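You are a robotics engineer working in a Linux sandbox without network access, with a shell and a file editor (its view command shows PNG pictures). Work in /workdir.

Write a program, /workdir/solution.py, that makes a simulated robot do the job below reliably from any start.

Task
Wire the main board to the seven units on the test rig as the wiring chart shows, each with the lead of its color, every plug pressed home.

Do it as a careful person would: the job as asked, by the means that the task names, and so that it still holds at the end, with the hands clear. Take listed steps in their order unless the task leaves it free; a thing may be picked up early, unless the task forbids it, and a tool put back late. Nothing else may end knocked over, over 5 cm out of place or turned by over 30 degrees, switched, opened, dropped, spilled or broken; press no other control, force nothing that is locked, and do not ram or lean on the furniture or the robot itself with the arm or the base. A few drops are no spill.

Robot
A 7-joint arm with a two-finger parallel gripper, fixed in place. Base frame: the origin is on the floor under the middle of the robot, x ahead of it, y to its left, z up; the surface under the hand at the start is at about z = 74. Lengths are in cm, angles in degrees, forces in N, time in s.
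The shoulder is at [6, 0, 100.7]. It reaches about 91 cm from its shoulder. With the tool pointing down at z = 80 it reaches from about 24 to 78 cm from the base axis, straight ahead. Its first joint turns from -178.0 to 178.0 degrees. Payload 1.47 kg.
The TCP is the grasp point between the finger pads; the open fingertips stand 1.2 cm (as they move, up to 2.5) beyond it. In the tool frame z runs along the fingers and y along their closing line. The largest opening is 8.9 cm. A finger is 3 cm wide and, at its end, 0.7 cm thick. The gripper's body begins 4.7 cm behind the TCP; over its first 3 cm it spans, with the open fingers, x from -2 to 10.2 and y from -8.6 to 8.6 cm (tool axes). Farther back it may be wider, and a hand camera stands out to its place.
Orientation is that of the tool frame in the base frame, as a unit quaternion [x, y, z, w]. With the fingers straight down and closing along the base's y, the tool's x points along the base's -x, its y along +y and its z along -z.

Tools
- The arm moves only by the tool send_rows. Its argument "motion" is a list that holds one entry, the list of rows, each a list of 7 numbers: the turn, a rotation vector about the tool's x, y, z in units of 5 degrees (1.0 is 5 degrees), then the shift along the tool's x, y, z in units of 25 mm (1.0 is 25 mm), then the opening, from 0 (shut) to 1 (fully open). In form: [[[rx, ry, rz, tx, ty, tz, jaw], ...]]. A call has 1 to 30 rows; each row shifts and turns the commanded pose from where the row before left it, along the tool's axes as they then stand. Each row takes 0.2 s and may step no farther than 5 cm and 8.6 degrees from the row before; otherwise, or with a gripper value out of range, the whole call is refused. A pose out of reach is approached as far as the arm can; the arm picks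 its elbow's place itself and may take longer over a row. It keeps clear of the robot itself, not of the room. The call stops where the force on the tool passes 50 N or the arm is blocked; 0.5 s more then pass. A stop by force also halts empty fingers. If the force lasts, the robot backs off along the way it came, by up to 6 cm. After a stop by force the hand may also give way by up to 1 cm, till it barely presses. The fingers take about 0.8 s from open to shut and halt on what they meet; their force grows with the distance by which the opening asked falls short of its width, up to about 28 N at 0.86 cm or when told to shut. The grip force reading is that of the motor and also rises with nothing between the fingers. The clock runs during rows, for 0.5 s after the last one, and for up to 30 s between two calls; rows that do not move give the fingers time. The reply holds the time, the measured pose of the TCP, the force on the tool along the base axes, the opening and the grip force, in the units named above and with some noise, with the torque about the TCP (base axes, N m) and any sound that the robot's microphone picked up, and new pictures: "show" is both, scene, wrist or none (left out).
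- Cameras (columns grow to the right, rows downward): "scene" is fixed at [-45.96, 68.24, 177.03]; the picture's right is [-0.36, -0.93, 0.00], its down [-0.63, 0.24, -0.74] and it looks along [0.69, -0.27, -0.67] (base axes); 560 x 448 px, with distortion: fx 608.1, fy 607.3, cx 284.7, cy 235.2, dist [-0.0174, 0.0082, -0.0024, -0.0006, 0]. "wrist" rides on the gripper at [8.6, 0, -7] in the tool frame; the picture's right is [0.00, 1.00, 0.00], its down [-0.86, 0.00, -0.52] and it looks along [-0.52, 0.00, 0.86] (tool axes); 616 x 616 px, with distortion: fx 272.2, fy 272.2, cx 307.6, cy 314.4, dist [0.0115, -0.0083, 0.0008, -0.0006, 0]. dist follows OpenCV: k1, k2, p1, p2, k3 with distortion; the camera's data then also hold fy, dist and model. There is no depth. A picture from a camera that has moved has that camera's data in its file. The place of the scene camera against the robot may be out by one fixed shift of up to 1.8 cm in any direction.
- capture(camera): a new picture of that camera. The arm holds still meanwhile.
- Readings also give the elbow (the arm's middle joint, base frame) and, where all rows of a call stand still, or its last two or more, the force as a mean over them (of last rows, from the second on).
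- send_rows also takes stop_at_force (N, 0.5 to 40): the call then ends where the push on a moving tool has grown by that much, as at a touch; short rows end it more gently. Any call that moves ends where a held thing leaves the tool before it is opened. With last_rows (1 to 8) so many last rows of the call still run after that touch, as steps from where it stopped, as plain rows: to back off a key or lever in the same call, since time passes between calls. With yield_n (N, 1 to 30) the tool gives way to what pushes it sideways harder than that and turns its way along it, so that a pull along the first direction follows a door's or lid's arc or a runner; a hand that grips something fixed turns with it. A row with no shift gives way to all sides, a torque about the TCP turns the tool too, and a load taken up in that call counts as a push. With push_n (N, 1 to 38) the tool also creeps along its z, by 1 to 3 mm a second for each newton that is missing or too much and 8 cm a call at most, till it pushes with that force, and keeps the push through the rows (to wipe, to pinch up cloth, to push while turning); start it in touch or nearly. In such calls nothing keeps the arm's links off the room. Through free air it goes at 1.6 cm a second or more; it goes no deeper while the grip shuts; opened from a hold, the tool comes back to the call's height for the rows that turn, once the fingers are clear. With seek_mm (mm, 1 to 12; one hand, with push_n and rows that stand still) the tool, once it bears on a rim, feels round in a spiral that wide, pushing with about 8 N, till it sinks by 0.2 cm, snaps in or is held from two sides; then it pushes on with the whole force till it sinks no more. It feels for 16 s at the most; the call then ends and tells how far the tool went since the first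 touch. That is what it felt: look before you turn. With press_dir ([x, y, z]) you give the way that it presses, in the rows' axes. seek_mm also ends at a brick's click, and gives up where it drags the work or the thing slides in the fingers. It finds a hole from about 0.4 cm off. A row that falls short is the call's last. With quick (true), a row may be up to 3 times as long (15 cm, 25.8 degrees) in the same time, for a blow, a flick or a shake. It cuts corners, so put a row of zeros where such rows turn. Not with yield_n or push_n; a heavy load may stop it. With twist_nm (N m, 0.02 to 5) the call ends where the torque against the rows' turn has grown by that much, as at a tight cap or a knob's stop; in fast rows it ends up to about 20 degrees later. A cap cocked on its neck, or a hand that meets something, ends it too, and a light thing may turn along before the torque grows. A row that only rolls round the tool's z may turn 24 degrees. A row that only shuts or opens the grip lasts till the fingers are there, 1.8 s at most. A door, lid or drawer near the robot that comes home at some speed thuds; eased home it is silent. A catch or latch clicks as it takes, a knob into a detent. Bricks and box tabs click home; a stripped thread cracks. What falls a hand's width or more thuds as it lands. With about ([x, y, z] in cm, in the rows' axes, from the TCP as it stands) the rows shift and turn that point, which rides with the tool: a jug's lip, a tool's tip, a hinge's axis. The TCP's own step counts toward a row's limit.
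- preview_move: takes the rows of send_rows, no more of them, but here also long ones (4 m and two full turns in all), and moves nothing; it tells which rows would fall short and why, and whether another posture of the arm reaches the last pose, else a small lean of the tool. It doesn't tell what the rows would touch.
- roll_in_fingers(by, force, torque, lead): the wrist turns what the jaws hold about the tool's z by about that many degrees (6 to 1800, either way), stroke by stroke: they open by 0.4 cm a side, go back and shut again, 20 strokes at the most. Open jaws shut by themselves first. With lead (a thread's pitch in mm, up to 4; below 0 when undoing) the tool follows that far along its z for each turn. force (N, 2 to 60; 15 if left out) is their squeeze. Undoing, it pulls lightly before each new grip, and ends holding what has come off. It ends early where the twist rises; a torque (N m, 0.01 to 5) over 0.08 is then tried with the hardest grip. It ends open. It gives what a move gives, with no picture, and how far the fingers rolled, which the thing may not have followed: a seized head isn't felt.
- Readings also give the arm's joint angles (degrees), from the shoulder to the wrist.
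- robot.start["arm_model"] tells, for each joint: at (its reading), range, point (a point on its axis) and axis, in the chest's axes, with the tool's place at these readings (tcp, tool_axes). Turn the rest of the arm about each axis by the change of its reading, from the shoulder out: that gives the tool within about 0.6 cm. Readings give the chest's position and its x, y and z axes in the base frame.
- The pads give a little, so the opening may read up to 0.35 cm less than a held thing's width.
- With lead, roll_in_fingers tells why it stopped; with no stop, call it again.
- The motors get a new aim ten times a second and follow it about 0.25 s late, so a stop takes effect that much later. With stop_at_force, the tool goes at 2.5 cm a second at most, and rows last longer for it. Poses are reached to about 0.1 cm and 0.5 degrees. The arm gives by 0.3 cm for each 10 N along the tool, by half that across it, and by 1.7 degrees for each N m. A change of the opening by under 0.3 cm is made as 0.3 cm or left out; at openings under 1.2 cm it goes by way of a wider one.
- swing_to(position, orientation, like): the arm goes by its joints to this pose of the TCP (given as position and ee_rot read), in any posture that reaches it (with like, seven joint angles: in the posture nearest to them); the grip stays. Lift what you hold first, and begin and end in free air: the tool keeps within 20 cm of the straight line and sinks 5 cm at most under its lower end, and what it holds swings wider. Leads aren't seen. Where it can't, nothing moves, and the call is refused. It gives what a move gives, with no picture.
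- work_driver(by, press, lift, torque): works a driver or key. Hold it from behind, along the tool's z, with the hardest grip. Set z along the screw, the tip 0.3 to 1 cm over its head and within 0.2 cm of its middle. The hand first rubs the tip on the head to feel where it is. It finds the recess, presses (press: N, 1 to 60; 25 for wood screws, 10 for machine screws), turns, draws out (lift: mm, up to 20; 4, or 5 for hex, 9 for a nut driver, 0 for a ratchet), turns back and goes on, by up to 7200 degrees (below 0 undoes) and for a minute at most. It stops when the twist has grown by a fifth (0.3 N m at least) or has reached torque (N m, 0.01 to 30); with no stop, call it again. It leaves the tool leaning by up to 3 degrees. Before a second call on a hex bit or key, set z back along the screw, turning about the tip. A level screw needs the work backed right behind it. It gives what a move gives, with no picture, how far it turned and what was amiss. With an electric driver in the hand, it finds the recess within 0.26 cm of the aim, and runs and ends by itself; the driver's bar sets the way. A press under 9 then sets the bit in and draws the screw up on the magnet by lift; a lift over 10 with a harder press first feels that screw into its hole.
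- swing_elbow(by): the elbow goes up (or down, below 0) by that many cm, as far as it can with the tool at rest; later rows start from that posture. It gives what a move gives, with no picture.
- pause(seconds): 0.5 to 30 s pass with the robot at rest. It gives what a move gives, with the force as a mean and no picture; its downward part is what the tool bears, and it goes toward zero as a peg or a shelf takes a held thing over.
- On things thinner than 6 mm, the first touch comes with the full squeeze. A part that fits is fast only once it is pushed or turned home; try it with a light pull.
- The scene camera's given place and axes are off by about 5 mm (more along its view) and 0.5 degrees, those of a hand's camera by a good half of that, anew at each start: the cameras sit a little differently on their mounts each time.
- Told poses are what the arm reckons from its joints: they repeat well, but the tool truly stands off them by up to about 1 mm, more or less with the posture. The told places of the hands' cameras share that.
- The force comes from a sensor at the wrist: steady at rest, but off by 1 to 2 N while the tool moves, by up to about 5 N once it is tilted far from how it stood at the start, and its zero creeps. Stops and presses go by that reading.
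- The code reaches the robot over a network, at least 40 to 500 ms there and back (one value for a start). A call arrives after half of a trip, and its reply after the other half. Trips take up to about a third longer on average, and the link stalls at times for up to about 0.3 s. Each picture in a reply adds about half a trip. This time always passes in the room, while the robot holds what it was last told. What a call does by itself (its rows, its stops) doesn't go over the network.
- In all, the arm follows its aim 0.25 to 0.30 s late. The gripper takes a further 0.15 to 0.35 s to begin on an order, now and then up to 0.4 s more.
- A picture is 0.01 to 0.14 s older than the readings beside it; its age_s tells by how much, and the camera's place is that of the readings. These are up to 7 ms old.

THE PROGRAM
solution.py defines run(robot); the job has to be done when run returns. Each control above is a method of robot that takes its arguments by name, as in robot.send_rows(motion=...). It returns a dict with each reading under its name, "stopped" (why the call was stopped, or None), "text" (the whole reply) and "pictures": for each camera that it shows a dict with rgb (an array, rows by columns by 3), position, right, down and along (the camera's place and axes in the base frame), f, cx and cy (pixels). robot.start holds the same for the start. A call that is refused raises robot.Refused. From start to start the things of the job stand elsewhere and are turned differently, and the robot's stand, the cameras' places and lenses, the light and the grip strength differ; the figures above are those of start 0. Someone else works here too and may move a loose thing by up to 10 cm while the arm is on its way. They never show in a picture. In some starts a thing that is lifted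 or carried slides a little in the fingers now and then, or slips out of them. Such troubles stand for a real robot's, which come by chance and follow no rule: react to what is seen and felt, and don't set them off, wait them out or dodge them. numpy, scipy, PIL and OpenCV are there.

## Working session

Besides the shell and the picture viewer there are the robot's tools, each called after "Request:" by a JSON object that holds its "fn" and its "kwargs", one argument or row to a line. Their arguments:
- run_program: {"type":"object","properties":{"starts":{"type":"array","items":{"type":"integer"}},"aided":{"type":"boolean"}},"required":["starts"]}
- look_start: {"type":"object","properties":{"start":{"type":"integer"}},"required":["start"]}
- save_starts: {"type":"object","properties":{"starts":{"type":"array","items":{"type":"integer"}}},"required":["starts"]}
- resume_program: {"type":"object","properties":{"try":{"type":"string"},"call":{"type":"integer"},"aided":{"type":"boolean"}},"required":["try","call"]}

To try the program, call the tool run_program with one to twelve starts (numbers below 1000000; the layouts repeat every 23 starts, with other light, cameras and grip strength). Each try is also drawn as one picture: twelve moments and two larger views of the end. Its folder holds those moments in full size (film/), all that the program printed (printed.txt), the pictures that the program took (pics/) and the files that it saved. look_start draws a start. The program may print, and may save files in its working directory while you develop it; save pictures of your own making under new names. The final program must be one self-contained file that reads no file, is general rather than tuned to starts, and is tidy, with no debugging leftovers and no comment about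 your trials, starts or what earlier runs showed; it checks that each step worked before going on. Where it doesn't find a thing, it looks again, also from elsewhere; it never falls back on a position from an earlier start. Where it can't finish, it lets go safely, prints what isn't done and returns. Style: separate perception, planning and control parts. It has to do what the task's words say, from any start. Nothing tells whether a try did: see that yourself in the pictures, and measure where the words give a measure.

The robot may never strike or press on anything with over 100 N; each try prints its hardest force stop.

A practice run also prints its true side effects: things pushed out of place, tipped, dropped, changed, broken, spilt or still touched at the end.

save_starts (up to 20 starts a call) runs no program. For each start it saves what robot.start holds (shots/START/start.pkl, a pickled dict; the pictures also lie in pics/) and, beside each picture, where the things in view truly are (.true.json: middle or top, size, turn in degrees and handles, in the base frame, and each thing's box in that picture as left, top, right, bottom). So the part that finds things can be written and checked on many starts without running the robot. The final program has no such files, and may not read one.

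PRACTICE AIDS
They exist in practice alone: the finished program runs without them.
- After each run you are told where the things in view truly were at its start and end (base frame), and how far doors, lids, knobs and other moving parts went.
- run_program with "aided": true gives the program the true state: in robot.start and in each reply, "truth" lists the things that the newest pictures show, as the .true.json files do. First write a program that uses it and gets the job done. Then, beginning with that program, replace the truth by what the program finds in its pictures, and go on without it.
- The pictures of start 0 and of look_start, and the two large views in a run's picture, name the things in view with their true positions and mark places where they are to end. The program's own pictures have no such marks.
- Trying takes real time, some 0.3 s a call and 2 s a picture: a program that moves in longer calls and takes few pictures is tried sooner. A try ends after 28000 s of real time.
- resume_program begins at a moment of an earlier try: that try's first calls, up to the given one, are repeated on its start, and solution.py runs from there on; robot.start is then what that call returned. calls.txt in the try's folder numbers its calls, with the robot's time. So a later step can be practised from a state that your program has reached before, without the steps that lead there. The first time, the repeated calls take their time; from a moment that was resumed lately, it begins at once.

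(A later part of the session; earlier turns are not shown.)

```bash
cd /workdir; cat src/c_kin.py src/c_plan.py
```

```text
# ---------------------------------------------------------------- planning: the arm

# Spheres that cover wrist, gripper body and camera, in the tool frame: x, y, z, radius.
HAND = np.array([[0, 0, -25, 4.2], [0, 0, -20, 4.0], [0, 0, -15, 4.0], [0, 2.3, -10.5, 3.2], [0, -2.3, -10.5, 3.2],
                 [0, 3.4, -6.3, 2.2], [0, -3.4, -6.3, 2.2], [0, 0, -6.5, 2.2], [9.0, 0, -7.8, 2.2], [6.0, 0, -10.0, 1.2]])
# Spheres that cover one finger; y counts outward from its pad.
FINGER = np.array([[x, 0.35, z, 0.35] for x in (-1.2, -0.4, 0.4, 1.2) for z in (2.15, 1.3, 0.4)] +
                  [[x, y, z, r] for x in (-0.8, 0.8) for y, z, r in ((0.7, -0.8, 0.7), (1.0, -2.2, 0.9), (2.0, -3.8, 1.3))])
FINGER_REACH, FINGER_WIDTH = 2.45, 3.0
MAST = np.array([-8.0, 21.5])       # where a post rises from the robot's stand


class Kinematics:
    """The arm's model; every method works on a batch of postures (degrees)."""

    def __init__(self, start):
        model = start["arm_model"]
        chest = Pose(np.array(start["chest position"], float), np.array(start["chest axes"], float).T)
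        self.zero = np.array(model["at"], float)
        self.low, self.high = np.array(model["range"], float).T
        self.points = chest.out(model["point"])
        self.axes = unit(np.array(model["axis"], float) @ chest.R.T)
        self.cross = np.array([np.cross(np.eye(3), axis) for axis in self.axes])
        self.tool = Pose(chest.out(model["tcp"]),
                         from_rotvec(rotvec(chest.R @ np.array(model["tool_axes"], float).T)))

    def forward(self, q):
        """Tool positions and rotations, and each joint's point and axis."""
        count = len(q)
        angles = np.radians(q - self.zero)[:, :, None, None]
        joints = np.eye(3) + np.sin(angles) * self.cross + (1 - np.cos(angles)) * (self.cross @ self.cross)
        R, shift = np.tile(np.eye(3), (count, 1, 1)), np.zeros((count, 3))
        points, directions = np.empty((count, 7, 3)), np.empty((count, 7, 3))
        for i in range(7):
            points[:, i], directions[:, i] = R @ self.points[i] + shift, R @ self.axes[i]
            R = R @ joints[:, i]
            shift = points[:, i] - R @ self.points[i]
        return R @ self.tool.p + shift, R @ self.tool.R, points, directions

    def inverse(self, pose, q, rounds):
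        """Least joint motion from q to the pose, as the arm itself resolves it; also the miss in cm."""
        for remaining in range(rounds, -1, -1):
            p, R, points, directions = self.forward(q)
            error = np.hstack([(pose.p - p) / 30, rotvec(pose.R @ R.transpose(0, 2, 1))])
            if not remaining:
                return q, 30 * np.linalg.norm(error, axis=1)
            Jt = np.concatenate([np.cross(directions, p[:, None] - points) / 30, directions], axis=2)
            step = (Jt @ np.linalg.solve(Jt.transpose(0, 2, 1) @ Jt + 1e-3 * np.eye(6), error[..., None]))[..., 0]
            step *= np.minimum(1, 0.4 / (np.abs(step).max(axis=1, keepdims=True) + 1e-9))
            q = np.clip(q + np.degrees(step), self.low, self.high)

    def postures(self, pose, near):
        """A spread of distinct postures that reach the pose."""
        bearing = heading(pose.p - self.points[0])
        seeds = [near] + [[wrap(bearing - swivel * side), side * (20 + 0.5 * abs(swivel)), swivel * side, 100,
                           roll, pitch, spin]
                          for swivel in (-60, -30, 0, 30, 60) for side in (1, -1)
                          for roll, pitch in ((0, 70), (80, 70), (-80, 70), (150, 30), (-150, 30))
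                          for spin in (-110, 0, 110)]
        q, miss = self.inverse(pose, np.array(seeds, float), 22)
        kept = []
        for posture in q[miss < 0.05]:
            if all(np.abs(posture - other).max() > 12 for other in kept):
                kept.append(posture)
        return np.array(kept).reshape(-1, 7)

    def spheres(self, q):
        """Centres and radii of spheres that cover elbow, forearm, wrist and hand."""
        p, R, points, a = self.forward(q)
        elbow, wrist = points[:, 3], points[:, 5]
        links = [(elbow, 5.5), (elbow - 6 * a[:, 3], 5.5), (wrist - 25 * a[:, 4], 5.0),
                 (wrist - 25 * a[:, 4] - 6 * a[:, 3], 5.0), (wrist - 17 * a[:, 4], 4.8),
                 (wrist - 9 * a[:, 4] - 3 * a[:, 5], 4.5), (wrist + a[:, 5], 4.0), (wrist - 4.5 * a[:, 5], 4.2)]
        hand = p[:, None] + HAND[:, :3] @ R.transpose(0, 2, 1)
        return (np.concatenate([np.stack([c for c, _ in links], axis=1), hand], axis=1),
                np.r_[[r for _, r in links], HAND[:, 3]])

    def self_clearance(self, centres, radii):
        """The gap between the arm's outer parts and its own column, stand and upper arm."""
        shoulder, outer, size = self.points[0], centres[:, 6:], radii[6:]
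        nearest = shoulder + UP * np.clip(outer[..., 2:] - shoulder[2], -100, 0)
        column = np.linalg.norm(outer - nearest, axis=2) - size - 9.0
        limb = centres[:, :1] - shoulder
        share = np.clip(((outer - shoulder) * limb).sum(2) / (limb ** 2).sum(2), 0, 1)
        upper = np.linalg.norm(outer - shoulder - share[..., None] * limb, axis=2) - size - 7.5
        hand = np.linalg.norm(centres[:, 11:, None] - centres[:, None, 2:6], axis=3) - radii[11:, None] - radii[2:6]
        mast = np.linalg.norm(centres[..., :2] - MAST, axis=2) - radii - 4.5
        return np.minimum.reduce([np.minimum(column, upper).min(axis=1), mast.min(axis=1), hand.min(axis=(1, 2)) + 1.0])


class Room:
    """What the arm must keep off: the bench top and a set of boxes."""

    def __init__(self, boxes=()):
        self.boxes = dict(boxes)

    def put(self, name, frame, low, high):
        low, high = np.array(low, float), np.array(high, float)
        self.boxes[name] = (Pose(frame.out((low + high) / 2), frame.R), (high - low) / 2)

    def box_gap(self, points):
        gap = np.full(points.shape[:-1], np.inf)
        for frame, half in self.boxes.values():
            beyond = np.abs(frame.into(points)) - half
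            gap = np.minimum(gap, np.linalg.norm(np.maximum(beyond, 0), axis=-1) + np.minimum(beyond.max(axis=-1), 0))
        return gap

    def gap(self, points):
        return np.minimum(points[..., 2] - BENCH_Z, self.box_gap(points))

    def hand_gap(self, tool, opening=None):
        """The clearance of the hand at this pose; with an opening, that of its fingers too."""
        spheres = HAND + [0, 0, 0, 0.2]
        if opening is not None:
            finger = FINGER + [0, opening / 2, 0, 0]
            spheres = np.vstack([spheres, finger, finger * [1, -1, 1, 1]])
        return float((self.gap(tool.out(spheres[:, :3])) - spheres[:, 3]).min())

    def plugs(self):
        """The room with only the seated plugs in it, which go by their sockets' numbers."""
        return Room({name: box for name, box in self.boxes.items() if name in range(len(SOCKETS))})


class Planner:
    """Chooses postures in which a tool path stays reachable and clear, and ways to get into them."""

    def __init__(self, kinematics, room):
        self.kinematics, self.room = kinematics, room
        self.arches = Room()    # where connected cords stand; only a hand that plugs in may go there
        self.random = np.random.default_rng(0)

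    def margin(self, q):
        """The smallest reserve of each posture, in cm or what counts as much; below 0 is unsafe."""
        model = self.kinematics
        centres, radii = model.spheres(q)
        gaps = self.room.gap(centres) - radii
        hand = gaps[:, -len(HAND):].min(axis=1)
        limits = np.minimum(q - model.low, model.high - q).min(axis=1)
        return np.minimum.reduce([gaps[:, :-len(HAND)].min(axis=1) - 2.0, np.where(hand < 0, hand - 2, np.inf),
                                  model.self_clearance(centres, radii) - 2.0, (limits - 2) / 3, (q[:, 3] - 25) / 4])

    def follow(self, q, start, waypoints):
        """The margins when the tool goes along the waypoints from each of the postures q."""
        worst, q = np.full(len(q), np.inf), q.copy()
        for pose in subdivide(start, waypoints, 4.0, 10.0):
            live = worst >= -2
            if not live.any():
                break
            before = q[live]
            q[live], miss = self.kinematics.inverse(pose, before, 3)
            jump = np.abs(q[live] - before).max(axis=1)
            worst[live] = np.minimum.reduce([worst[live], self.margin(q[live]), np.where(miss > 0.3, -9, np.inf),
                                             (50 - jump) / 5])
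        return worst

    def spares_cords(self, start, waypoints):
        """Whether the hand keeps off the cords' arches on its way, as far as the way's ends allow."""
        gaps = [self.arches.hand_gap(pose, 3.0) for pose in [start] + subdivide(start, waypoints, 4.0, 15.0)]
        return min(gaps) > min(1.0, gaps[0], gaps[-1]) - 0.5

    def starts(self, now, waypoints, reserve):
        """Postures at the first waypoint from which the rest can be followed, the best first."""
        q = self.kinematics.postures(waypoints[0], now)
        if not len(q):
            return q
        margins = np.minimum(self.margin(q), self.follow(q, waypoints[0], waypoints[1:]))
        elbow = self.kinematics.forward(q)[2][:, 3, 2] - self.kinematics.points[0, 2]
        worth = np.minimum(margins, 3.0) + np.minimum(elbow, 20) / 12 - np.abs(q - now).max(axis=1) / 100
        return q[[index for index in np.argsort(-worth) if margins[index] >= reserve]]

    def swing_margin(self, starts, goals):
        """The margins of straight joint moves, which must stay high and near the straight line."""
        shares = np.linspace(0, 1, 15)[:, None, None]
        q = (starts + shares * (goals - starts)).reshape(-1, 7)
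        tips = self.kinematics.forward(q)[0].reshape(len(shares), -1, 3)
        astray = np.linalg.norm(tips - tips[0] - shares * (tips[-1] - tips[0]), axis=2)
        sunk = np.minimum(tips[0, :, 2], tips[-1, :, 2]) - tips[..., 2]
        centres, radii = self.kinematics.spheres(q)
        low = (np.minimum(self.room.gap(centres) - 4, self.arches.gap(centres) - 1) - radii).min(axis=1)
        margins = np.array([np.minimum(self.margin(q), low).reshape(len(shares), -1),
                            self.room.gap(tips) - 8, self.arches.gap(tips) - 4, 16 - astray, 3.5 - sunk])
        return (margins[:, 1:] - np.minimum(margins[:, :1], 0) * (1.5 - 1.5 * shares[1:, 0])).min(axis=(0, 1))

    def swings(self, now, goal):
        """Postures to swing through in order to reach the goal; empty if no safe way is found."""
        if self.swing_margin(now[None], goal[None])[0] >= 0:
            return [goal]
        for stops, spread in ((1, 15), (1, 35), (2, 20), (2, 40)):
            shares = np.linspace(0, 1, stops + 2)[:, None, None]
            chains = now + shares * (goal - now) + np.zeros((1, 300, 7))
            chains[1:-1] += self.random.normal(0, spread, (1, 300, 7)) + self.random.normal(0, 8, (stops, 300, 7))
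            safe = np.minimum.reduce([self.swing_margin(a, b) for a, b in zip(chains, chains[1:])]) >= 0
            safe &= (chains[1:-1, :, 3] < 145).all(axis=0)
            if safe.any():
                lengths = np.abs(np.diff(chains, axis=0)).max(axis=2).sum(axis=0)
                return list(chains[1:, np.argmin(np.where(safe, lengths, np.inf))])
        return []


# ---------------------------------------------------------------- planning: looks, grips and ways

CAMERA = np.array([8.6, 0.0, -7.0])     # the hand camera's place in the tool frame
CAMERA_DIP = 31.1                       # the angle between its view and the fingers
CORD_HEIGHT = 19.0                      # from this height on the fingers are clear of the cords' arches
TRAVEL_HEIGHT = 27.0                    # the tool crosses the bench this high
HANG_HEIGHT = 30.0                      # a plug held this high lifts the lead's other plug off the bench
PIN_TIP = (ROUND_BODY[2] + PIN_LENGTH) * UP

# `plug` is the plug's pose with its x toward the camera, and `hold` the tool's pose in that frame.
Grip = namedtuple("Grip", "plug hold width opening")
# How far the tool may lean from square to a plug and be set back toward its cord; how high it stays over the bench.
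Manner = namedtuple("Manner", "leans backs floor")


def gaze(target, distance, side, tilt, slant=0.0, above=10.0, roll=0.0):
    """The tool pose from which the camera sees the target `above` degrees over the picture's middle.

    The camera is on the hand's `side` (a heading) and stands `tilt` degrees out that way from the target's
    vertical, and `slant` degrees across; `roll` turns the hand about the line of sight."""
    def leaning(degrees):
        return -UP * np.cos(np.radians(degrees)) - level(side) * np.sin(np.radians(degrees))

    R = axes(leaning(tilt + above - CAMERA_DIP), level(side))
    swing = Pose(target, turn(level(side), slant) @ turn(leaning(tilt), roll))
    return swing @ Pose(-distance * leaning(tilt) - R @ CAMERA, R)


def raised(tool):
    return tool.moved(UP * max(BENCH_Z + TRAVEL_HEIGHT - tool.p[2], 0))


def stereo_ways(target, side):
    """Pairs of tool poses that see the target from two directions, the handiest first."""
    for distance, aside in itertools.product((21, 28, 35), (0, 40, -40, 90, -90, 180)):
        for tilt, slants in itertools.product((-12, 10, -30), ((-22, 22), (-40, 0), (40, 0))):
            yield [gaze(target, distance, side + aside, tilt, slant) for slant in slants]


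def hold(depth, lean):
    """The tool in the frame of a plug `depth` thick: it leans back over the cord, fingers behind the front face."""
    R = turn([0, 1, 0], lean - 90)
    corner = np.array([0.22 - depth / 2, 0, ROUND_BODY[2] - 0.25 - FINGER_WIDTH * np.cos(np.radians(lean))])
    return Pose(corner + FINGER_WIDTH / 2 * R[:, 0] - FINGER_REACH * R[:, 2], R)


def grips(lead, plug, manner, room):
    """The grips on a plug for which the hand has room, the best first."""
    (leans, backs, floor), found = manner, []
    for back, quarter, twist, (rank, lean) in itertools.product(backs, range(4), (0, 12, -12, 25, -25), enumerate(leans)):
        depth, width = 2 * np.roll(lead.body[:2], quarter)
        frame = plug.turned(UP, 90 * quarter + twist)
        relative = hold(depth, lean).moved(-back * UP)
        slope = abs(frame.R[2, 1])
        if (frame @ relative).R[2, 2] > -0.25 or slope > 0.6 or frame.R[2, 0] < -0.3:
            continue
        for play, least in itertools.product((1.6, 0.9, 0.5), (-0.5, 0.0, 0.3)):
            tips = (frame @ relative).out([[x, y * (width + play + 1.4) / 2, FINGER_REACH] for x in (-1.5, 1.5) for y in (-1, 1)])
            lift = max((BENCH_Z + floor - tips[:, 2].min()) / max(frame.R[2, 0], 0.4), least)
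            grip = Grip(frame, relative.moved([lift, 0, 0]), width, width + play)
            if lift < floor + 0.25 and room.hand_gap(frame @ grip.hold, grip.opening) > 0.05:
                found.append((0.3 * rank + abs(twist) / 10 + max(lift, 4 * lift) + 2 * slope + 1.6 - play + back, grip))
                break
    return [grip for _, grip in sorted(found, key=lambda item: item[0])]


def squared(grip, tool):
    """The grip as it stands once the fingers have shut at this pose, centring the plug and squaring it up."""
    plug = tool.inverse() @ grip.plug
    along = unit(plug.R[:, 2] * [1, 0, 1])
    plug = Pose(plug.p * [1, 0, 1], axes(along, np.cross([0, 1, 0], along)))
    return grip._replace(plug=tool @ plug, hold=plug.inverse())


def to_plug_in(plug):
    """How to take a plug that is to be pushed in. A reared plug's cord curves up, and the palm must clear it."""
    dip = -np.degrees(np.arcsin(plug.R[2, 2]))
    best = 68 if dip < 3 else np.clip(48 + dip / 2, 53, 68)
    return Manner([lean for lean in best + np.array([0, -6, 6, -12, -18, 12]) if 46 < lean < 75], (0,), 0.17)


def to_carry(over_cords):
    """How to take a plug that is only carried, with the fingers clear of a cord beside it if need be."""
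    return Manner((20, 0, 40, 60), (0, 0.7, 1.3), 0.55 if over_cords else 0.17)


def overhangs(rig, socket, tool, room):
    """Whether the hand would lean over the plug in the next socket, or its camera come down close upon a plug."""
    camera = tool.out(CAMERA)
    side = unit(rig.into(camera)[:2] - SOCKETS[socket, :2])[0]
    beside = socket + int(np.sign(side))
    return (abs(side) > 0.6 and beside in room.boxes and beside // COUNT == socket // COUNT) or room.plugs().box_gap(camera) < 2.3


def seats(rig, socket, lead, grip, sides, room, careful):
    """The plug's poses in a socket for which the hand has room, with the camera toward each of `sides`."""
    for side in sides:
        if lead.body is FLAT_BODY and side % 180 != (0 if grip.width > 1.5 else 90):
            continue
        seat = rig @ Pose(SOCKETS[socket] + UP * lead.body[2], plug_axes(side, 90))
        if not (careful and overhangs(rig, socket, seat @ grip.hold, room)) and all(
                room.hand_gap(seat @ grip.hold, grip.width + play) > 0.05 for play in (0, 0.8)):
            yield seat


def seated_grips(rig, lead, socket, room):
    """The grips on a plug that stands in its socket, from the front if possible."""
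    others = Room({name: box for name, box in room.boxes.items() if name != socket})
    for side, lean in itertools.product((-90, -60, -120, 0, 180, 90), (50, 58, 66) if socket < COUNT else (68, 62, 74)):
        depth, width = 2 * np.roll(lead.body[:2], 1 if side % 180 else 0)
        grip = Grip(None, hold(depth, lean).moved(-0.2 * UP), width, 2.7)
        for seat in seats(rig, socket, lead, grip, [side], others, True):
            yield grip._replace(plug=seat)


def attitude(plug):
    """The heading toward which a plug tips, and how far it dips."""
    yaw = heading(plug.R[:, 1]) + 90
    return yaw, float(np.degrees(np.arctan2(-plug.R[2, 2], plug.R[:, 2] @ level(yaw))))


def upright(plug):
    return plug.R[2, 2] < -0.75


def sweep(stops):
    """Plug poses through stops given as position, heading and dip, which all change evenly."""
    poses = [Pose(stops[0][0], plug_axes(*stops[0][1:]))]
    for first, second in zip(stops, stops[1:]):
        count = int(np.ceil((abs(second[1] - first[1]) + abs(second[2] - first[2]) + 1) / 35))
        for share in np.arange(1, count + 1) / count:
            place, yaw, dip = (a + share * (b - a) for a, b in zip(first, second))
            poses.append(Pose(place, plug_axes(yaw, dip)))
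    return poses


def turns(start, goal):
    """The goal heading as reached from the start by the short and, unless it is far, by the long way round."""
    short = wrap(goal - start)
    return [start + short] + ([start + short - np.sign(short) * 360] if abs(short) > 90 else [])


def above(place, height):
    return np.r_[place[:2], BENCH_Z + height]


def hoist(rig, plug, tail):
    """Stops that lift a plug till its lead hangs free, without dragging its `tail` far, and take it to the front."""
    yaw, dip = attitude(plug)
    over = plug.p + 0.55 * (tail - plug.p)
    along, away, _ = rig.into(over)
    if on_rig(rig, tail):
        height, route = HANG_HEIGHT + 8, [(along, -14)]
    else:
        along = np.sign(along) * max(abs(along), 31)
        height, route = HANG_HEIGHT, [(along, away), (np.sign(along) * 29, -12)] if away > -7 else []
    return ([(plug.p + 5 * UP, yaw, dip), (above(over, height - 5), yaw, 25), (above(over, height), yaw, 25)]
            + [(rig.out([*place, height]), yaw, 25) for place in route])


def laying_ways(rig, first_stops, outward, landing, last_stops):
    """Ways that set a hanging lead's free plug down at `landing` and draw the cord out toward `outward`."""
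    yaw, place = first_stops[-1][1], rig.out([*landing, 0]) + 7 * outward * rig.R[:, 0]
    for drawing in turns(yaw, heading(outward * rig.R[:, 0])):
        yield sweep(first_stops + [(above(place, HANG_HEIGHT), drawing, 25), (above(place, HANG_HEIGHT - 7), drawing, 25)]
                    + last_stops(drawing))


def ways_to_board(rig, lead, grip, first_stops, room, careful):
    """Ways into the board's socket that leave the other plug lying in front of the rig."""
    along = SOCKETS[lead.board, 0]
    outer = int(np.sign(along)) or 1
    either = abs(along) < (1 if careful else 8)
    for swing, outward in itertools.product((0, 30, 60, 90), (outer, -outer) if either else (outer,)):
        for seat in seats(rig, lead.board, lead, grip, [-90 + outward * (90 - swing)], room, careful):
            def last_stops(drawing):
                yaw = drawing + wrap(attitude(seat)[0] - drawing + outward) - outward
                return [(rig.out([along - 3 * outward, -9, 17]), (drawing + yaw) / 2, 55), (seat.p + 7 * UP, yaw, 90)]

            for way in laying_ways(rig, first_stops, outward, (along - 18 * outward, -16.5), last_stops):
                yield way + [seat]


def lying(rig, lead, grip, place):
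    """The middle of the held plug just before it lies on the bench at a place in the rig's frame."""
    return rig.out([*place, lead.body[:2].sum() - grip.width / 2 + 0.15])


def ways_to_bench(rig, lead, grip, first_stops):
    """Ways that lay the whole lead out along the free strip in front of the rig."""
    for outward in (-1, 1):
        end = lying(rig, lead, grip, (13 * outward, -13.5))
        yield from laying_ways(rig, first_stops, outward, (-19 * outward, -12),
                               lambda drawing: [(end + 4 * UP, drawing, 0), (end, drawing, 0)])


def ways_aside(rig, lead, grip, anchor):
    """Ways that lay the free plug of a lead that is seated in `anchor` on another part of the strip."""
    yaw, dip = attitude(grip.plug)
    start, base = grip.plug.p, SOCKETS[anchor]
    places = [(base[0] + across, -14 + base[1] / 3) for across in (-15, 15, -7, 7)]
    for end in sorted((lying(rig, lead, grip, place) for place in places if abs(place[0]) < 21),
                      key=lambda end: abs(np.linalg.norm(end - start) - 14)):
        goal = yaw + wrap(heading(end - rig.out(base)) - yaw)
        height = 17 if on_rig(rig, start) else 6
        yield sweep([(above(start, height), yaw, dip), (above(end, height), goal, 15), (end + 2 * UP, goal, 0), (end, goal, 0)])


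def ways_across(rig, lead, grip, anchor, socket, room, careful):
    """Ways that take the free plug of a lead that is seated in `anchor` into its other socket.

    A hand that has to lean back toward the anchor passes behind it, lest the cord loop round the fingers."""
    yaw, dip = attitude(grip.plug)
    toward = np.sign(SOCKETS[socket, 0] - SOCKETS[anchor, 0]) or 1
    for swing in (0, 30, -30, 60, 90, -60, -90, 180):
        for seat in seats(rig, socket, lead, grip, [-90 + toward * swing], room, careful):
            middle = (grip.plug.p + rig.out(SOCKETS[anchor]) + seat.p) / 3
            first = 0.6 * grip.plug.p + 0.4 * middle
            if swing == -90:
                first, middle = rig.out(SOCKETS[anchor] + [[-8 * toward, -8, 0], [-4 * toward, 6, 0]])
            for goal in turns(yaw, attitude(seat)[0]):
                yield sweep([(grip.plug.p + 4 * UP, yaw, dip), (above(first, 14), yaw + 0.15 * (goal - yaw), max(dip, 40)),
                             (above(middle, 19), yaw + 0.7 * (goal - yaw), 80), (above(seat.p, 17), goal, 90)]) + [seat]


def pressing_pose(seat, grip, rock=0.0):
    """The tool's pose for the push: the plug tips back a little, which sets the gripped patch right over its pin."""
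    return seat.at(PIN_TIP).turned([0, 1, 0], 3 + rock).at(-PIN_TIP) @ grip.hold


def rocking(seat, grip, room):
    """The turns by which a plug that sticks is rocked about its pin, without the hand coming down on other plugs."""
    angles = [angle for angle in (-4, -8, -12, -16, -8, -2, 3, 8, 0)
              if angle >= 0 or room.plugs().hand_gap(pressing_pose(seat, grip, angle)) > -0.3]
    return [step for step in np.diff(angles, prepend=0) if step]


def winding(seat, grip, room, heights):
    """Tool poses that wind a held plug down over its seat, eight to a turn and as wide as there is room.

    A cord that crosses over the socket then slips off the plug's face instead of being pinched under it."""
    def gap(plug):
        return min(room.hand_gap(plug @ grip.hold, grip.width), room.gap(plug.p) - 1.1)

    for index, height in enumerate(heights):
        centre = seat.moved(UP * height)
        least = min(gap(centre) - 0.02, 0.25)
        wider = (centre.moved(share * min(1.0 + height / 5, 1.8) * level(45 * index)) for share in (1, 0.7, 0.4, 0))
        yield next(plug for plug in wider if gap(plug) >= least) @ grip.hold


def pecks():
    """Offsets along the plug's x and y at which its pin is tried on a socket, the likeliest first."""
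    spots = [(0.2 * (along + across % 2 / 2), 0.17 * across) for along in range(-3, 4) for across in range(-2, 3)]
    return sorted(spots, key=lambda spot: np.hypot(spot[0], 1.3 * spot[1]))[:23]


def withdrawal(tool, height=CORD_HEIGHT):
    """Back along the fingers from a plug that has been let go, till they are out of the cords, and up."""
    clear = tool.at([0, 0, -np.clip((BENCH_Z + height - tool.p[2]) / max(-tool.R[2, 2], 0.1), 0.3, 15)])
    return [clear, raised(clear)]


def tool_path(grip, way):
    """The tool's poses for taking the plug along its way and leaving it at the end."""
    path = [pose @ grip.hold for pose in way]
    return path + (withdrawal(path[-1]) if upright(way[-1]) else [raised(path[-1])])


def furnish(room, rig):
    """Enters the rig and the wall behind it."""
    room.put("plate", rig, [-22.6, -7.1, 0], [22.6, 14.1, 0.85])
    room.put("board", rig, [-14.1, -6.4, 0], [14.1, 2.5, 2.9])
    room.put("board sockets", rig, [-12.1, -1.3, 0], [12.1, 1.3, 3.8])
    room.put("units", rig, [-22.4, 3.5, 0], [22.4, 13.5, 3.45])
    room.put("motors", rig, [-21.5, 8.9, 0], [21.5, 13.5, 5.0])
    room.put("wall", rig, [-120, 44, 0], [120, 70, 120])


def in_detail(room, rig):
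    """The room with the rig's parts entered one by one, for fingers that reach in among them."""
    parts = Room({name: box for name, box in room.boxes.items() if name not in ("board sockets", "units", "motors")})
    parts.put("board", rig, [-14.1, -6.4, 0], [14.1, 2.3, 1.85])
    parts.put("labels", rig, [-22.4, 3.5, 0], [22.4, 5.4, 3.45])
    for along in (-6.2, 6.2):
        parts.put(("capacitors", along), rig, [along - 1.1, -5.4, 0], [along + 1.1, -4.4, 2.9])
    for socket, place in enumerate(SOCKETS):
        top = rig.at(place)
        parts.put(("socket", socket), top, [-1.3, -1.3, -3], [1.3, 1.3, 0])
        if socket >= COUNT:
            parts.put(("unit", socket), top, [-2.1, 1.8, -3], [2.1, 6.2, 0])
        if socket in room.boxes:
            parts.put(("cord", socket), top, [-0.9, -0.9, 3.3], [0.9, 0.9, 5.1])
    return parts


def put_chart(room, chart, doubt):
    room.put("chart", chart, [-21.3 - doubt, 0, -4], [21.3 + doubt, 30.3 + doubt, 0.3 + doubt])
    room.put("chart stand", Pose(chart.p, axes(UP, chart.R[:, 0])), [-21.3, 0, 0], [21.3, 24, 1])
    room.put("chart back", Pose(chart.p, axes(UP, chart.R[:, 0])), [-21.3, 12, 0], [21.3, 24, 22])


def put_arch(room, rig, lead):
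    ends = SOCKETS[[lead.board, lead.unit], 0]
    room.put(lead.colour, rig, [ends.min() - 5, -4, 0], [ends.max() + 5, 14, CORD_HEIGHT])


def put_plug(room, name, lead, plug):
    room.put(name, plug, -lead.body - BOOT_LENGTH * UP, lead.body + PIN_LENGTH * UP)
```

```bash
cd /workdir; cat src/d_arm.py
```

```text
# ---------------------------------------------------------------- control: the arm


class Setback(Exception):
    """A step did not go as planned; the caller looks again and retries."""


class Arm:
    """Sends moves to the robot and keeps its latest readings."""

    FULL_OPENING = 8.9
    # Pushes in N: a pin that has not begun to sink has missed; a plug is home; no push is harder.
    TRIAL_PUSH, HOME_PUSH, HARDEST_PUSH = 16.0, 20.0, 30.0

    def __init__(self, robot, room):
        self.robot = robot
        self.planner = Planner(Kinematics(robot.start), room)
        self.opening = robot.start["width"]
        self.sounds = ""
        self.note(robot.start)

    def note(self, reply):
        self.pose = Pose(np.array(reply["position"], float), Rotation.from_quat(reply["ee_rot"]).as_matrix())
        self.q = np.array(reply["joint angles"], float)
        self.width = reply["width"]
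        self.sounds += str(reply.get("heard") or "")
        return reply

    def motion(self, steps):
        """The rows for steps that are each given in the tool's frame."""
        jaw = float(np.clip(self.opening / self.FULL_OPENING, 0, 1))
        return [[[*(np.degrees(rotvec(step.R)) / 5).tolist(), *(step.p / 2.5).tolist(), jaw] for step in steps]]

    def steps(self, poses):
        return [first.inverse() @ second for first, second in zip([self.pose] + poses, poses)]

    def send(self, steps, **options):
        """Runs one call; returns its reply. Only a touch that was asked for may end it early."""
        reply = self.note(self.robot.send_rows(motion=self.motion(steps), **options))
        if reply["stopped"] and not options:
            raise Setback(f"the arm was stopped: {reply['stopped']}")
        return reply

    def move(self, waypoints, step=4.5):
        """Goes through the waypoints in straight lines."""
        poses = subdivide(self.pose, waypoints, step, 8.0)
        for first in range(0, len(poses), 30):
            part = poses[first:first + 30]
            reply = self.send(self.steps(part))
            if apart(self.pose, part[-1]) > (0.3 if "out of reach" in reply["text"] else 2.5):
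                raise Setback("the arm fell short of its aim")

    def feel(self, goal, step, force):
        """Goes slowly toward a pose till the tool touches something; tells whether it did."""
        poses = subdivide(self.pose, [goal], step, 4.0)
        return any(self.send(self.steps(poses[first:first + 30]), stop_at_force=force)["stopped"]
                   for first in range(0, len(poses), 30))

    def can_follow(self, waypoints, reserve=0.0):
        """Whether the arm gets along the waypoints as it stands, by the planner's and by the robot's own reckoning."""
        return (self.planner.follow(self.q[None], self.pose, waypoints)[0] >= reserve
                and "would fall short" not in self.robot.preview_move(motion=self.motion(self.steps(waypoints[:30])))["text"])

    def nudge(self, shift, rock=0.0):
        """Shifts the commanded pose, which differs from the true one under load, and turns it about the tool's y.

        Returns the force felt then."""
        reply = self.send([Pose(self.pose.R.T @ shift, turn([0, 1, 0], rock))] + [STILL] * 3)
        return np.array(reply.get("mean force", reply["ft_force"]), float)

    def jaws(self, opening):
        self.opening = opening
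        self.send([STILL] * 2)

    def clasp(self, width):
        """Shuts the fingers little by little on something that is fixed, while the hand gives way to it."""
        rest = self.nudge(np.zeros(3))
        for self.opening in (*np.arange(self.width - 0.35, width - 0.7, -0.35), 0):
            reply = self.send([STILL] * 4, yield_n=3)
            if reply["stopped"] or np.linalg.norm(reply["ft_force"] - rest) > 15:
                raise Setback("something is in the way of the fingers")

    def picture(self, camera="wrist"):
        reply = self.robot.capture(camera=camera)
        self.sounds += str(reply.get("heard") or "")
        return reply["pictures"][camera]

    def press(self, tip, aim, toward, rocks):
        """Pushes a held plug's pin (`tip`, in the tool frame) down toward `aim`, step by step, and eases off again.

        Sideways forces are given way to, except along `toward` until the pin is in, since the plug could buckle in
        the fingers that way. A plug that sticks is turned by the `rocks`, and a pin that misses its socket is not
        pushed hard. Returns how far it sank after the first touch."""
        start, commanded, force = self.pose.p, np.zeros(3), np.zeros(3)
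        rest, heard, touch, sunk, rocks = self.nudge(np.zeros(3)), len(self.sounds), None, 0.0, list(rocks)
        while commanded[2] > -4 and self.pose.out(tip)[2] > aim[2] - 0.8:
            home = "snap" in self.sounds[heard:]
            if force[2] >= (self.HOME_PUSH if home else self.HARDEST_PUSH if sunk > 0.07 else self.TRIAL_PUSH):
                break
            rock = rocks.pop(0) if rocks and force[2] > self.HOME_PUSH else 0.0
            step = 0.02 * force * [1, 1, 0] - (self.pose.R @ (turn([0, 1, 0], rock) @ tip - tip) if rock else 0.25 * UP)
            if sunk < 0.3 and not home:
                step -= toward * (toward @ (0.02 * force + 0.8 * (self.pose.out(tip) - aim)))
            commanded += step
            force = self.nudge(step, rock) - rest
            if touch is None and force[2] > 2.5:
                touch = self.pose.out(tip)[2]
            sunk = 0.0 if touch is None else touch - self.pose.out(tip)[2]
        self.nudge(self.pose.p - start - commanded)
        return sunk

    def rise(self):
        """Goes up to the height for travel; a stretched arm draws in on the way."""
        top, inward = raised(self.pose), -6 * unit(self.pose.p * [1, 1, 0])
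        if top.p[2] > self.pose.p[2] + 1:
            self.move([top if self.planner.follow(self.q[None], self.pose, [top])[0] > -2 else top.moved(inward)])

    def swing(self, posture):
        position, R = self.planner.kinematics.forward(posture[None])[:2]
        reply = self.note(self.robot.swing_to(position=position[0].tolist(), like=posture.tolist(),
                                              orientation=Rotation.from_matrix(R[0]).as_quat().tolist()))
        if reply["stopped"]:
            raise Setback(f"the arm was stopped: {reply['stopped']}")

    def reach(self, way, reserve=0.5):
        """Brings the tool to a way's first pose, in a posture that suits the rest; tells whether there is one."""
        turning, onward = angle_between(way[0].R, self.pose.R), way[1:] + [raised(way[-1])]
        near = np.linalg.norm(way[0].p - self.pose.p) < 16 and turning < 70
        lead_in = [way[0]] if near else [raised(self.pose), raised(way[0]), way[0]]
        if turning < 110 and self.planner.spares_cords(self.pose, lead_in) and self.can_follow(lead_in + onward, 2.0):
            self.move(lead_in)
            return True
        for posture in self.planner.starts(self.q, [raised(way[0]), way[0]] + onward, reserve)[:4]:
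            self.rise()
            try:
                stops = self.planner.swings(self.q, posture)
                for stop in stops:
                    self.swing(stop)
            except self.robot.Refused:
                continue
            if stops and self.can_follow([way[0]] + onward):
                self.move([way[0]])
                return True
        return False

    def reach_any(self, ways):
        """Goes to the start of the first of these ways that is clear and that the arm can follow, and returns it."""
        for way in ways:
            if min(room.hand_gap(pose, 3.0) for pose in way for room in (self.planner.room, self.planner.arches)) > 2:
                if self.reach(way):
                    return way
        raise Setback("the arm finds no pose from which to look")
```

```bash
cd /workdir; cat src/e_job.py | head -300
```

```text
# ---------------------------------------------------------------- control: the job

# Places on the bench, in the rig's frame, over which loose leads are looked for.
SIDES, STRIP = ((-36, 6), (36, 6)), (0, -10)
SEARCH_SPOTS = SIDES + (STRIP, (-48, -8), (48, -8), (-44, 24), (44, 24))
# How a hand that has caught on a cord tries to get free: a heading in the rig's frame to step to, and a roll.
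ESCAPES = ((-90, 0), (180, 0), (0, 35), (0, 0), (-90, -70), (180, 0), (-90, 35))
MOST_STEPS = 16

Sighting = namedtuple("Sighting", "pose crowded")


class Record:
    """What is known of one lead."""

    def __init__(self):
        self.buried = 0.0       # how much of its cord lies under others
        self.steps = 0          # steps in all
        self.begin()

    def begin(self):
        """Starts afresh when one of its plugs has gone in or come out."""
        self.plugs = []         # sightings of its free plugs
        self.tries = 0          # steps since then
        self.laid = 0           # how many of these laid it down anew
        self.stuck = 0          # setbacks in a row


class Bench:
    """Looks at the bench and keeps what is known of it."""

    def __init__(self, arm, room):
        self.arm, self.room = arm, room
        self.rig, self.mount, self.leads = None, None, []
        self.seated = {}        # socket: the pose of the plug in it
        self.pops = 0           # how many of the pops that were heard are accounted for
        self.records = {colour: Record() for colour in (*HUES, "white")}

    def look(self):
        return View(self.arm.picture(), self.mount, self.rig)

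    def view(self, target, distance, side=90, tilt=-10, rolls=(0,)):
        """A picture of a place in the rig's frame, from about the direction asked for."""
        facing = heading(self.rig.R[:, 0]) + side
        self.arm.reach_any([gaze(self.rig.out(target), distance + back, facing + aside, tilt + lean, above=15, roll=roll)]
                           for back in (0, 5) for aside in (0, 25, -25) for lean in (0, -12, 12) for roll in rolls)
        return self.look()

    def find_rig(self, views):
        """Finds the rig and the chart roughly, in these views or else in new ones."""
        for bearing in (0, 40, -40, None):
            self.rig, score = max([(locate_board(view)) for view in views] + [(None, 0)], key=lambda item: item[1])
            if score > 0.3:
                break
            if bearing is None:
                raise Setback("the main board was not found")
            self.arm.reach_any([[gaze(above(45 * level(bearing), 0), 48, bearing, -10)]])
            views = [View(self.arm.picture(camera)) for camera in ("wrist", "scene")]
        furnish(self.room, self.rig)
        chart, score = max((locate_chart(view, self.rig) for view in views), key=lambda item: item[1])
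        if score > 0.65:
            put_chart(self.room, chart, 3.0)
        else:
            self.room.put("chart", self.rig.at([0, 14, 0]).turned([1, 0, 0], 60), [-32, 0, -12], [32, 34, 0])

    def survey(self, views, aside):
        """Measures the rig and the camera's mount, and reads the chart; `aside` shifts the viewpoints."""
        self.find_rig(views)
        top = self.view([aside, 3, 3.7], 24, tilt=-12 + aside)
        self.rig, score = align_row(top, self.rig)
        if score < 0.4:
            raise Setback("the board's sockets were not found")
        front = self.view([aside, 22, 13], 36 - abs(aside) / 2, tilt=-35)
        sides = [self.view([0, 3, 3.7], 22, side + 3 * aside, 25) for side in (0, -90)]
        self.rig, self.mount, slots, agreeing = calibrate([top] + sides, self.rig)
        if agreeing < 3:
            raise Setback("the views of the sockets disagree")
        furnish(self.room, self.rig)
        front.camera = front.told @ self.mount
        chart, score = locate_chart(front, self.rig)
        wiring, sureness = read_chart(front, chart, top, self.rig)
        if score < 0.55 or sureness < 0.2:
            raise Setback("the chart could not be read")
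        put_chart(self.room, chart, 0.3)
        self.leads = [Lead(colour, FLAT_BODY if slots[board] + slots[COUNT + place] > 0 else ROUND_BODY, board, COUNT + place)
                      for board, (colour, place) in enumerate(wiring)]

    def in_the_open(self, place, view):
        """Whether a place is on the bench, off the rig, and not hidden from this view."""
        along, away, _ = self.rig.into(place)
        sight = place + np.linspace(0, 1, 40)[:, None] * (view.camera.p - place)
        return abs(along) < 64 and -26 < away < 42 and self.room.box_gap(sight).min() > 0

    def ends(self, lead):
        """The sockets in which the lead's plugs are seated."""
        return [socket for socket in (lead.board, lead.unit) if socket in self.seated]

    def loose(self, but=None):
        return [lead for lead in self.leads if not self.ends(lead) and lead is not but]

    def scan(self, spot):
        """Updates what is known of the loose leads round a place on the bench."""
        view = self.view([*spot, 0], 39, tilt=-18)
        for lead in self.loose():
            record, others = self.records[lead.colour], self.loose(but=lead)
            seen = lying_plugs(view, lead, self.in_the_open)
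            elsewhere = [plug for plug in record.plugs if np.linalg.norm(self.rig.into(plug.pose.p)[:2] - spot) > 22
                         and all(np.linalg.norm(plug.pose.p - pose.p) > 11 for pose in seen)]
            record.plugs = ([Sighting(pose, crowded(view, pose, others)) for pose in seen] + elsewhere)[:2]
            if len(seen) == 2:
                record.buried = buried_length(view, lead, seen, others)

    def search(self, lead):
        """Looks for a loose lead anew: where it was last seen, all over the bench, and on the rig."""
        record = self.records[lead.colour]
        last = [self.rig.into(plug.pose.p)[:2] for plug in record.plugs]
        spots = sorted(SEARCH_SPOTS, key=lambda spot: np.linalg.norm(np.mean(last, axis=0) - spot) if last else spot != STRIP)
        record.plugs, record.buried = [], 0.0
        for count, spot in enumerate(dict.fromkeys([spots[0], STRIP] + spots)):
            with contextlib.suppress(Setback):
                self.scan(spot)
            if len(record.plugs) >= (1 if count else 2):
                return
        for along in (0, -14, 14):
            with contextlib.suppress(Setback):
                plug = self.inspect(lead, self.rig.out([along, 4, 3]), heading(-self.rig.R[:, 1]), lambda point: True)
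                if plug is not None:
                    return record.plugs.append(Sighting(plug, False))
        raise Setback(f"the {lead.colour} lead was not found")

    def inspect(self, lead, place, side, allowed):
        """The exact pose of the lead's plug near a place, from two close views; None if there is none."""
        def possible(point, view):
            return allowed(point) and (on_rig(self.rig, point) or self.in_the_open(point, view))

        for _ in range(3):
            way = self.arm.reach_any(stereo_ways(place, side))
            views = [self.look()]
            self.arm.move(way[1:])
            views.append(self.look())
            found = standing_plugs(views, lead, possible)
            if not found:
                side += 50
            elif np.linalg.norm(found[0].p - place) < 8:
                return found[0]
            else:
                place = found[0].p
        return None

    def loose_plug(self, lead, seen):
        """The exact pose of a loose lead's plug that was seen from afar; it may have been moved since."""
        side = heading(seen.R[:, 2]) + 30 * (self.records[lead.colour].tries % 3)
        plug = self.inspect(lead, seen.p, side, lambda point: np.linalg.norm(point - seen.p) < 12)
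        if plug is None:
            raise Setback(f"the {lead.colour} plug is not where it was")
        return plug

    def free_plug(self, lead):
        """The exact pose of a half-connected lead's free plug, in front of the rig or on it; None if it isn't found."""
        record, anchor = self.records[lead.colour], self.seated[self.ends(lead)[0]]
        along = self.rig.into(anchor.p)[0]
        outward = np.sign(anchor.R[:, 0] @ self.rig.R[:, 0] + 0.3 * np.sign(along + 1))
        spots = [(along - 14 * outward, -13, 1), (along + 12 * outward, -13, 1), (along - 9, 3, 3), (along + 9, 3, 3)]
        for place in [plug.pose.p for plug in record.plugs[:1]] + list(self.rig.out(spots)):
            with contextlib.suppress(Setback):
                plug = self.inspect(lead, place, heading(place - anchor.p) + 40 * (record.tries % 3),
                                    lambda point: 2.5 < np.linalg.norm(point - anchor.p) < 32)
                if plug is not None:
                    record.plugs = [Sighting(plug, False)]
                    return plug
        record.plugs = []
        return None

    def clutter(self, lead):
        """The room in detail, with the other leads' loose plugs in it."""
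        room = in_detail(self.room, self.rig)
        for other in self.loose(but=lead):
            for index, plug in enumerate(self.records[other.colour].plugs):
                put_plug(room, (other.colour, index), other, plug.pose)
        return room

    def tail(self, lead, plug):
        """Where a loose lead's other plug is."""
        others = [other.pose.p for other in self.records[lead.colour].plugs if np.linalg.norm(other.pose.p - plug.p) > 11]
        return others[0] if others else plug.out([0, 0, -28])

    def enter(self, lead, socket, plug):
        self.seated[socket] = plug
        put_plug(self.room, socket, lead, plug)
        if len(self.ends(lead)) == 2:
            put_arch(self.arm.planner.arches, self.rig, lead)
        self.records[lead.colour].begin()

    def strike(self, lead, socket):
        del self.seated[socket], self.room.boxes[socket]
        self.records[lead.colour].begin()

    def unexplained_pops(self):
        return self.arm.sounds.count("pop") - self.pops

    def check(self):
        """Looks at the seated plugs and strikes off those that have come out, at least as many as were heard to."""
        views = []
        for along, distance, tilt in ((-12, 26, -12), (0, 26, -12), (12, 26, -12), (8, 27, -42), (-8, 27, -42)):
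            with contextlib.suppress(Setback):
                views.append(self.view([along, 3.5, 4], distance, tilt=tilt, rolls=(0, 90, -90)))
        if len(views) < 2:
            raise Setback("the plugs could not be checked")
        mouths = [(index, slot) for view in views for index, _, slot in spot_mouths(view, self.rig, 0.2)]
        scores = sorted(((presence(views, lead, socket, self.seated[socket], mouths), socket, lead)
                         for lead in self.leads for socket in self.ends(lead)), key=lambda item: item[0])
        for rank, (score, socket, lead) in enumerate(scores):
            if score < -0.2 or rank < self.unexplained_pops():
                self.strike(lead, socket)
        self.pops += self.unexplained_pops()


class Hand:
    """Takes, carries, plugs in and lets go of one plug at a time."""

    def __init__(self, arm, bench):
        self.arm, self.bench = arm, bench
        self.grip = None        # while a plug is in the fingers
        self.trail = []         # the tool's poses since it took the plug off the bench

    def plans(self, lead, plug, manner, ways_for):
        """Grips on a plug, each with a whole tool path that the arm can follow, the safest first."""
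        candidates = grips(lead, plug, manner, self.bench.clutter(lead))[:10]
        for reserve, grip in itertools.product((1.5, 0.4), candidates):
            tool = grip.plug @ grip.hold
            if not len(self.arm.planner.starts(self.arm.q, [tool.moved(8 * UP), tool], reserve)):
                continue
            for way in itertools.islice(ways_for(grip), 5):
                path = [tool.moved(8 * UP), tool] + tool_path(grip, way)
                if len(self.arm.planner.starts(self.arm.q, [raised(tool)] + path, reserve)):
                    yield grip, path, reserve

    def take(self, lead, plug, manner, ways_for):
        """Takes a free plug in a grip and posture that suit one of the ways; tells whether there are any."""
        for grip, path, reserve in itertools.islice(self.plans(lead, plug, manner, ways_for), 4):
            self.arm.opening = grip.opening
            if self.arm.reach(path, reserve):
                self.grasp(lead, grip)
                return True
        return False

    def grasp(self, lead, grip):
        """Closes in on a free plug, following it if it has shifted, and shuts the fingers on it."""
        def followed():
            seen = follow_plug(self.bench.look(), lead, grip.plug, grip.width)
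            if on_rig(self.bench.rig, grip.plug.p):
                return grip
            if seen is None:
                raise Setback(f"the {lead.colour} plug is not where it was")
            return grip._replace(plug=seen)

        self.arm.move([(grip.plug @ grip.hold).moved(2.4 * UP)], step=2.0)
        grip = followed()
        if self.arm.feel(grip.plug @ grip.hold, 0.5, 8):
            raise Setback(f"something is in the way of the {lead.colour} plug")
        grip = followed()
        offset = (grip.plug @ grip.hold).inverse() @ self.arm.pose
        if np.linalg.norm(offset.p) > 0.2 or angle_between(offset.R, np.eye(3)) > 6:
            self.arm.move([grip.plug @ grip.hold])
        self.arm.jaws(0)
        self.confirm(lead, grip, 0.17)
        self.trail = [self.arm.pose]

    def take_seated(self, lead, socket, ways_for):
        """Takes hold of a plug in its socket, in a grip and posture that suit one of the ways."""
        for grip in seated_grips(self.bench.rig, lead, socket, self.bench.room):
            tool, self.arm.opening = grip.plug @ grip.hold, grip.opening
            if any(self.arm.reach([tool.at([0, 0, -6]), tool] + tool_path(grip, way)) for way in ways_for(grip)):
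                if self.arm.feel(tool, 0.5, 8):
                    self.draw_back()
                    self.arm.rise()
                    continue
                self.arm.clasp(grip.width)
                return self.confirm(lead, grip, 0.7)
        raise Setback(f"the arm finds no grip on the seated {lead.colour} plug")

    def confirm(self, lead, grip, tolerance):
        """Makes sure that the fingers have shut on the plug as meant."""
        if not -0.17 < self.arm.width - grip.width < tolerance:
            raise Setback(f"the fingers did not close squarely on the {lead.colour} plug")
        self.grip = squared(grip, self.arm.pose)

    def carry(self, ways):
        """Takes the held plug along a way that the arm can follow, to just over its end, and returns that end."""
        ways = list(ways)
        for reserve, way in itertools.product((0.0, -1.5), ways):
            path = tool_path(self.grip, way)
            if self.arm.can_follow(path, reserve):
                poses = subdivide(self.arm.pose, path[:len(way) - 1], 2.2, 7.0)
                try:
                    self.arm.move(poses)
                finally:
                    if self.trail:
```

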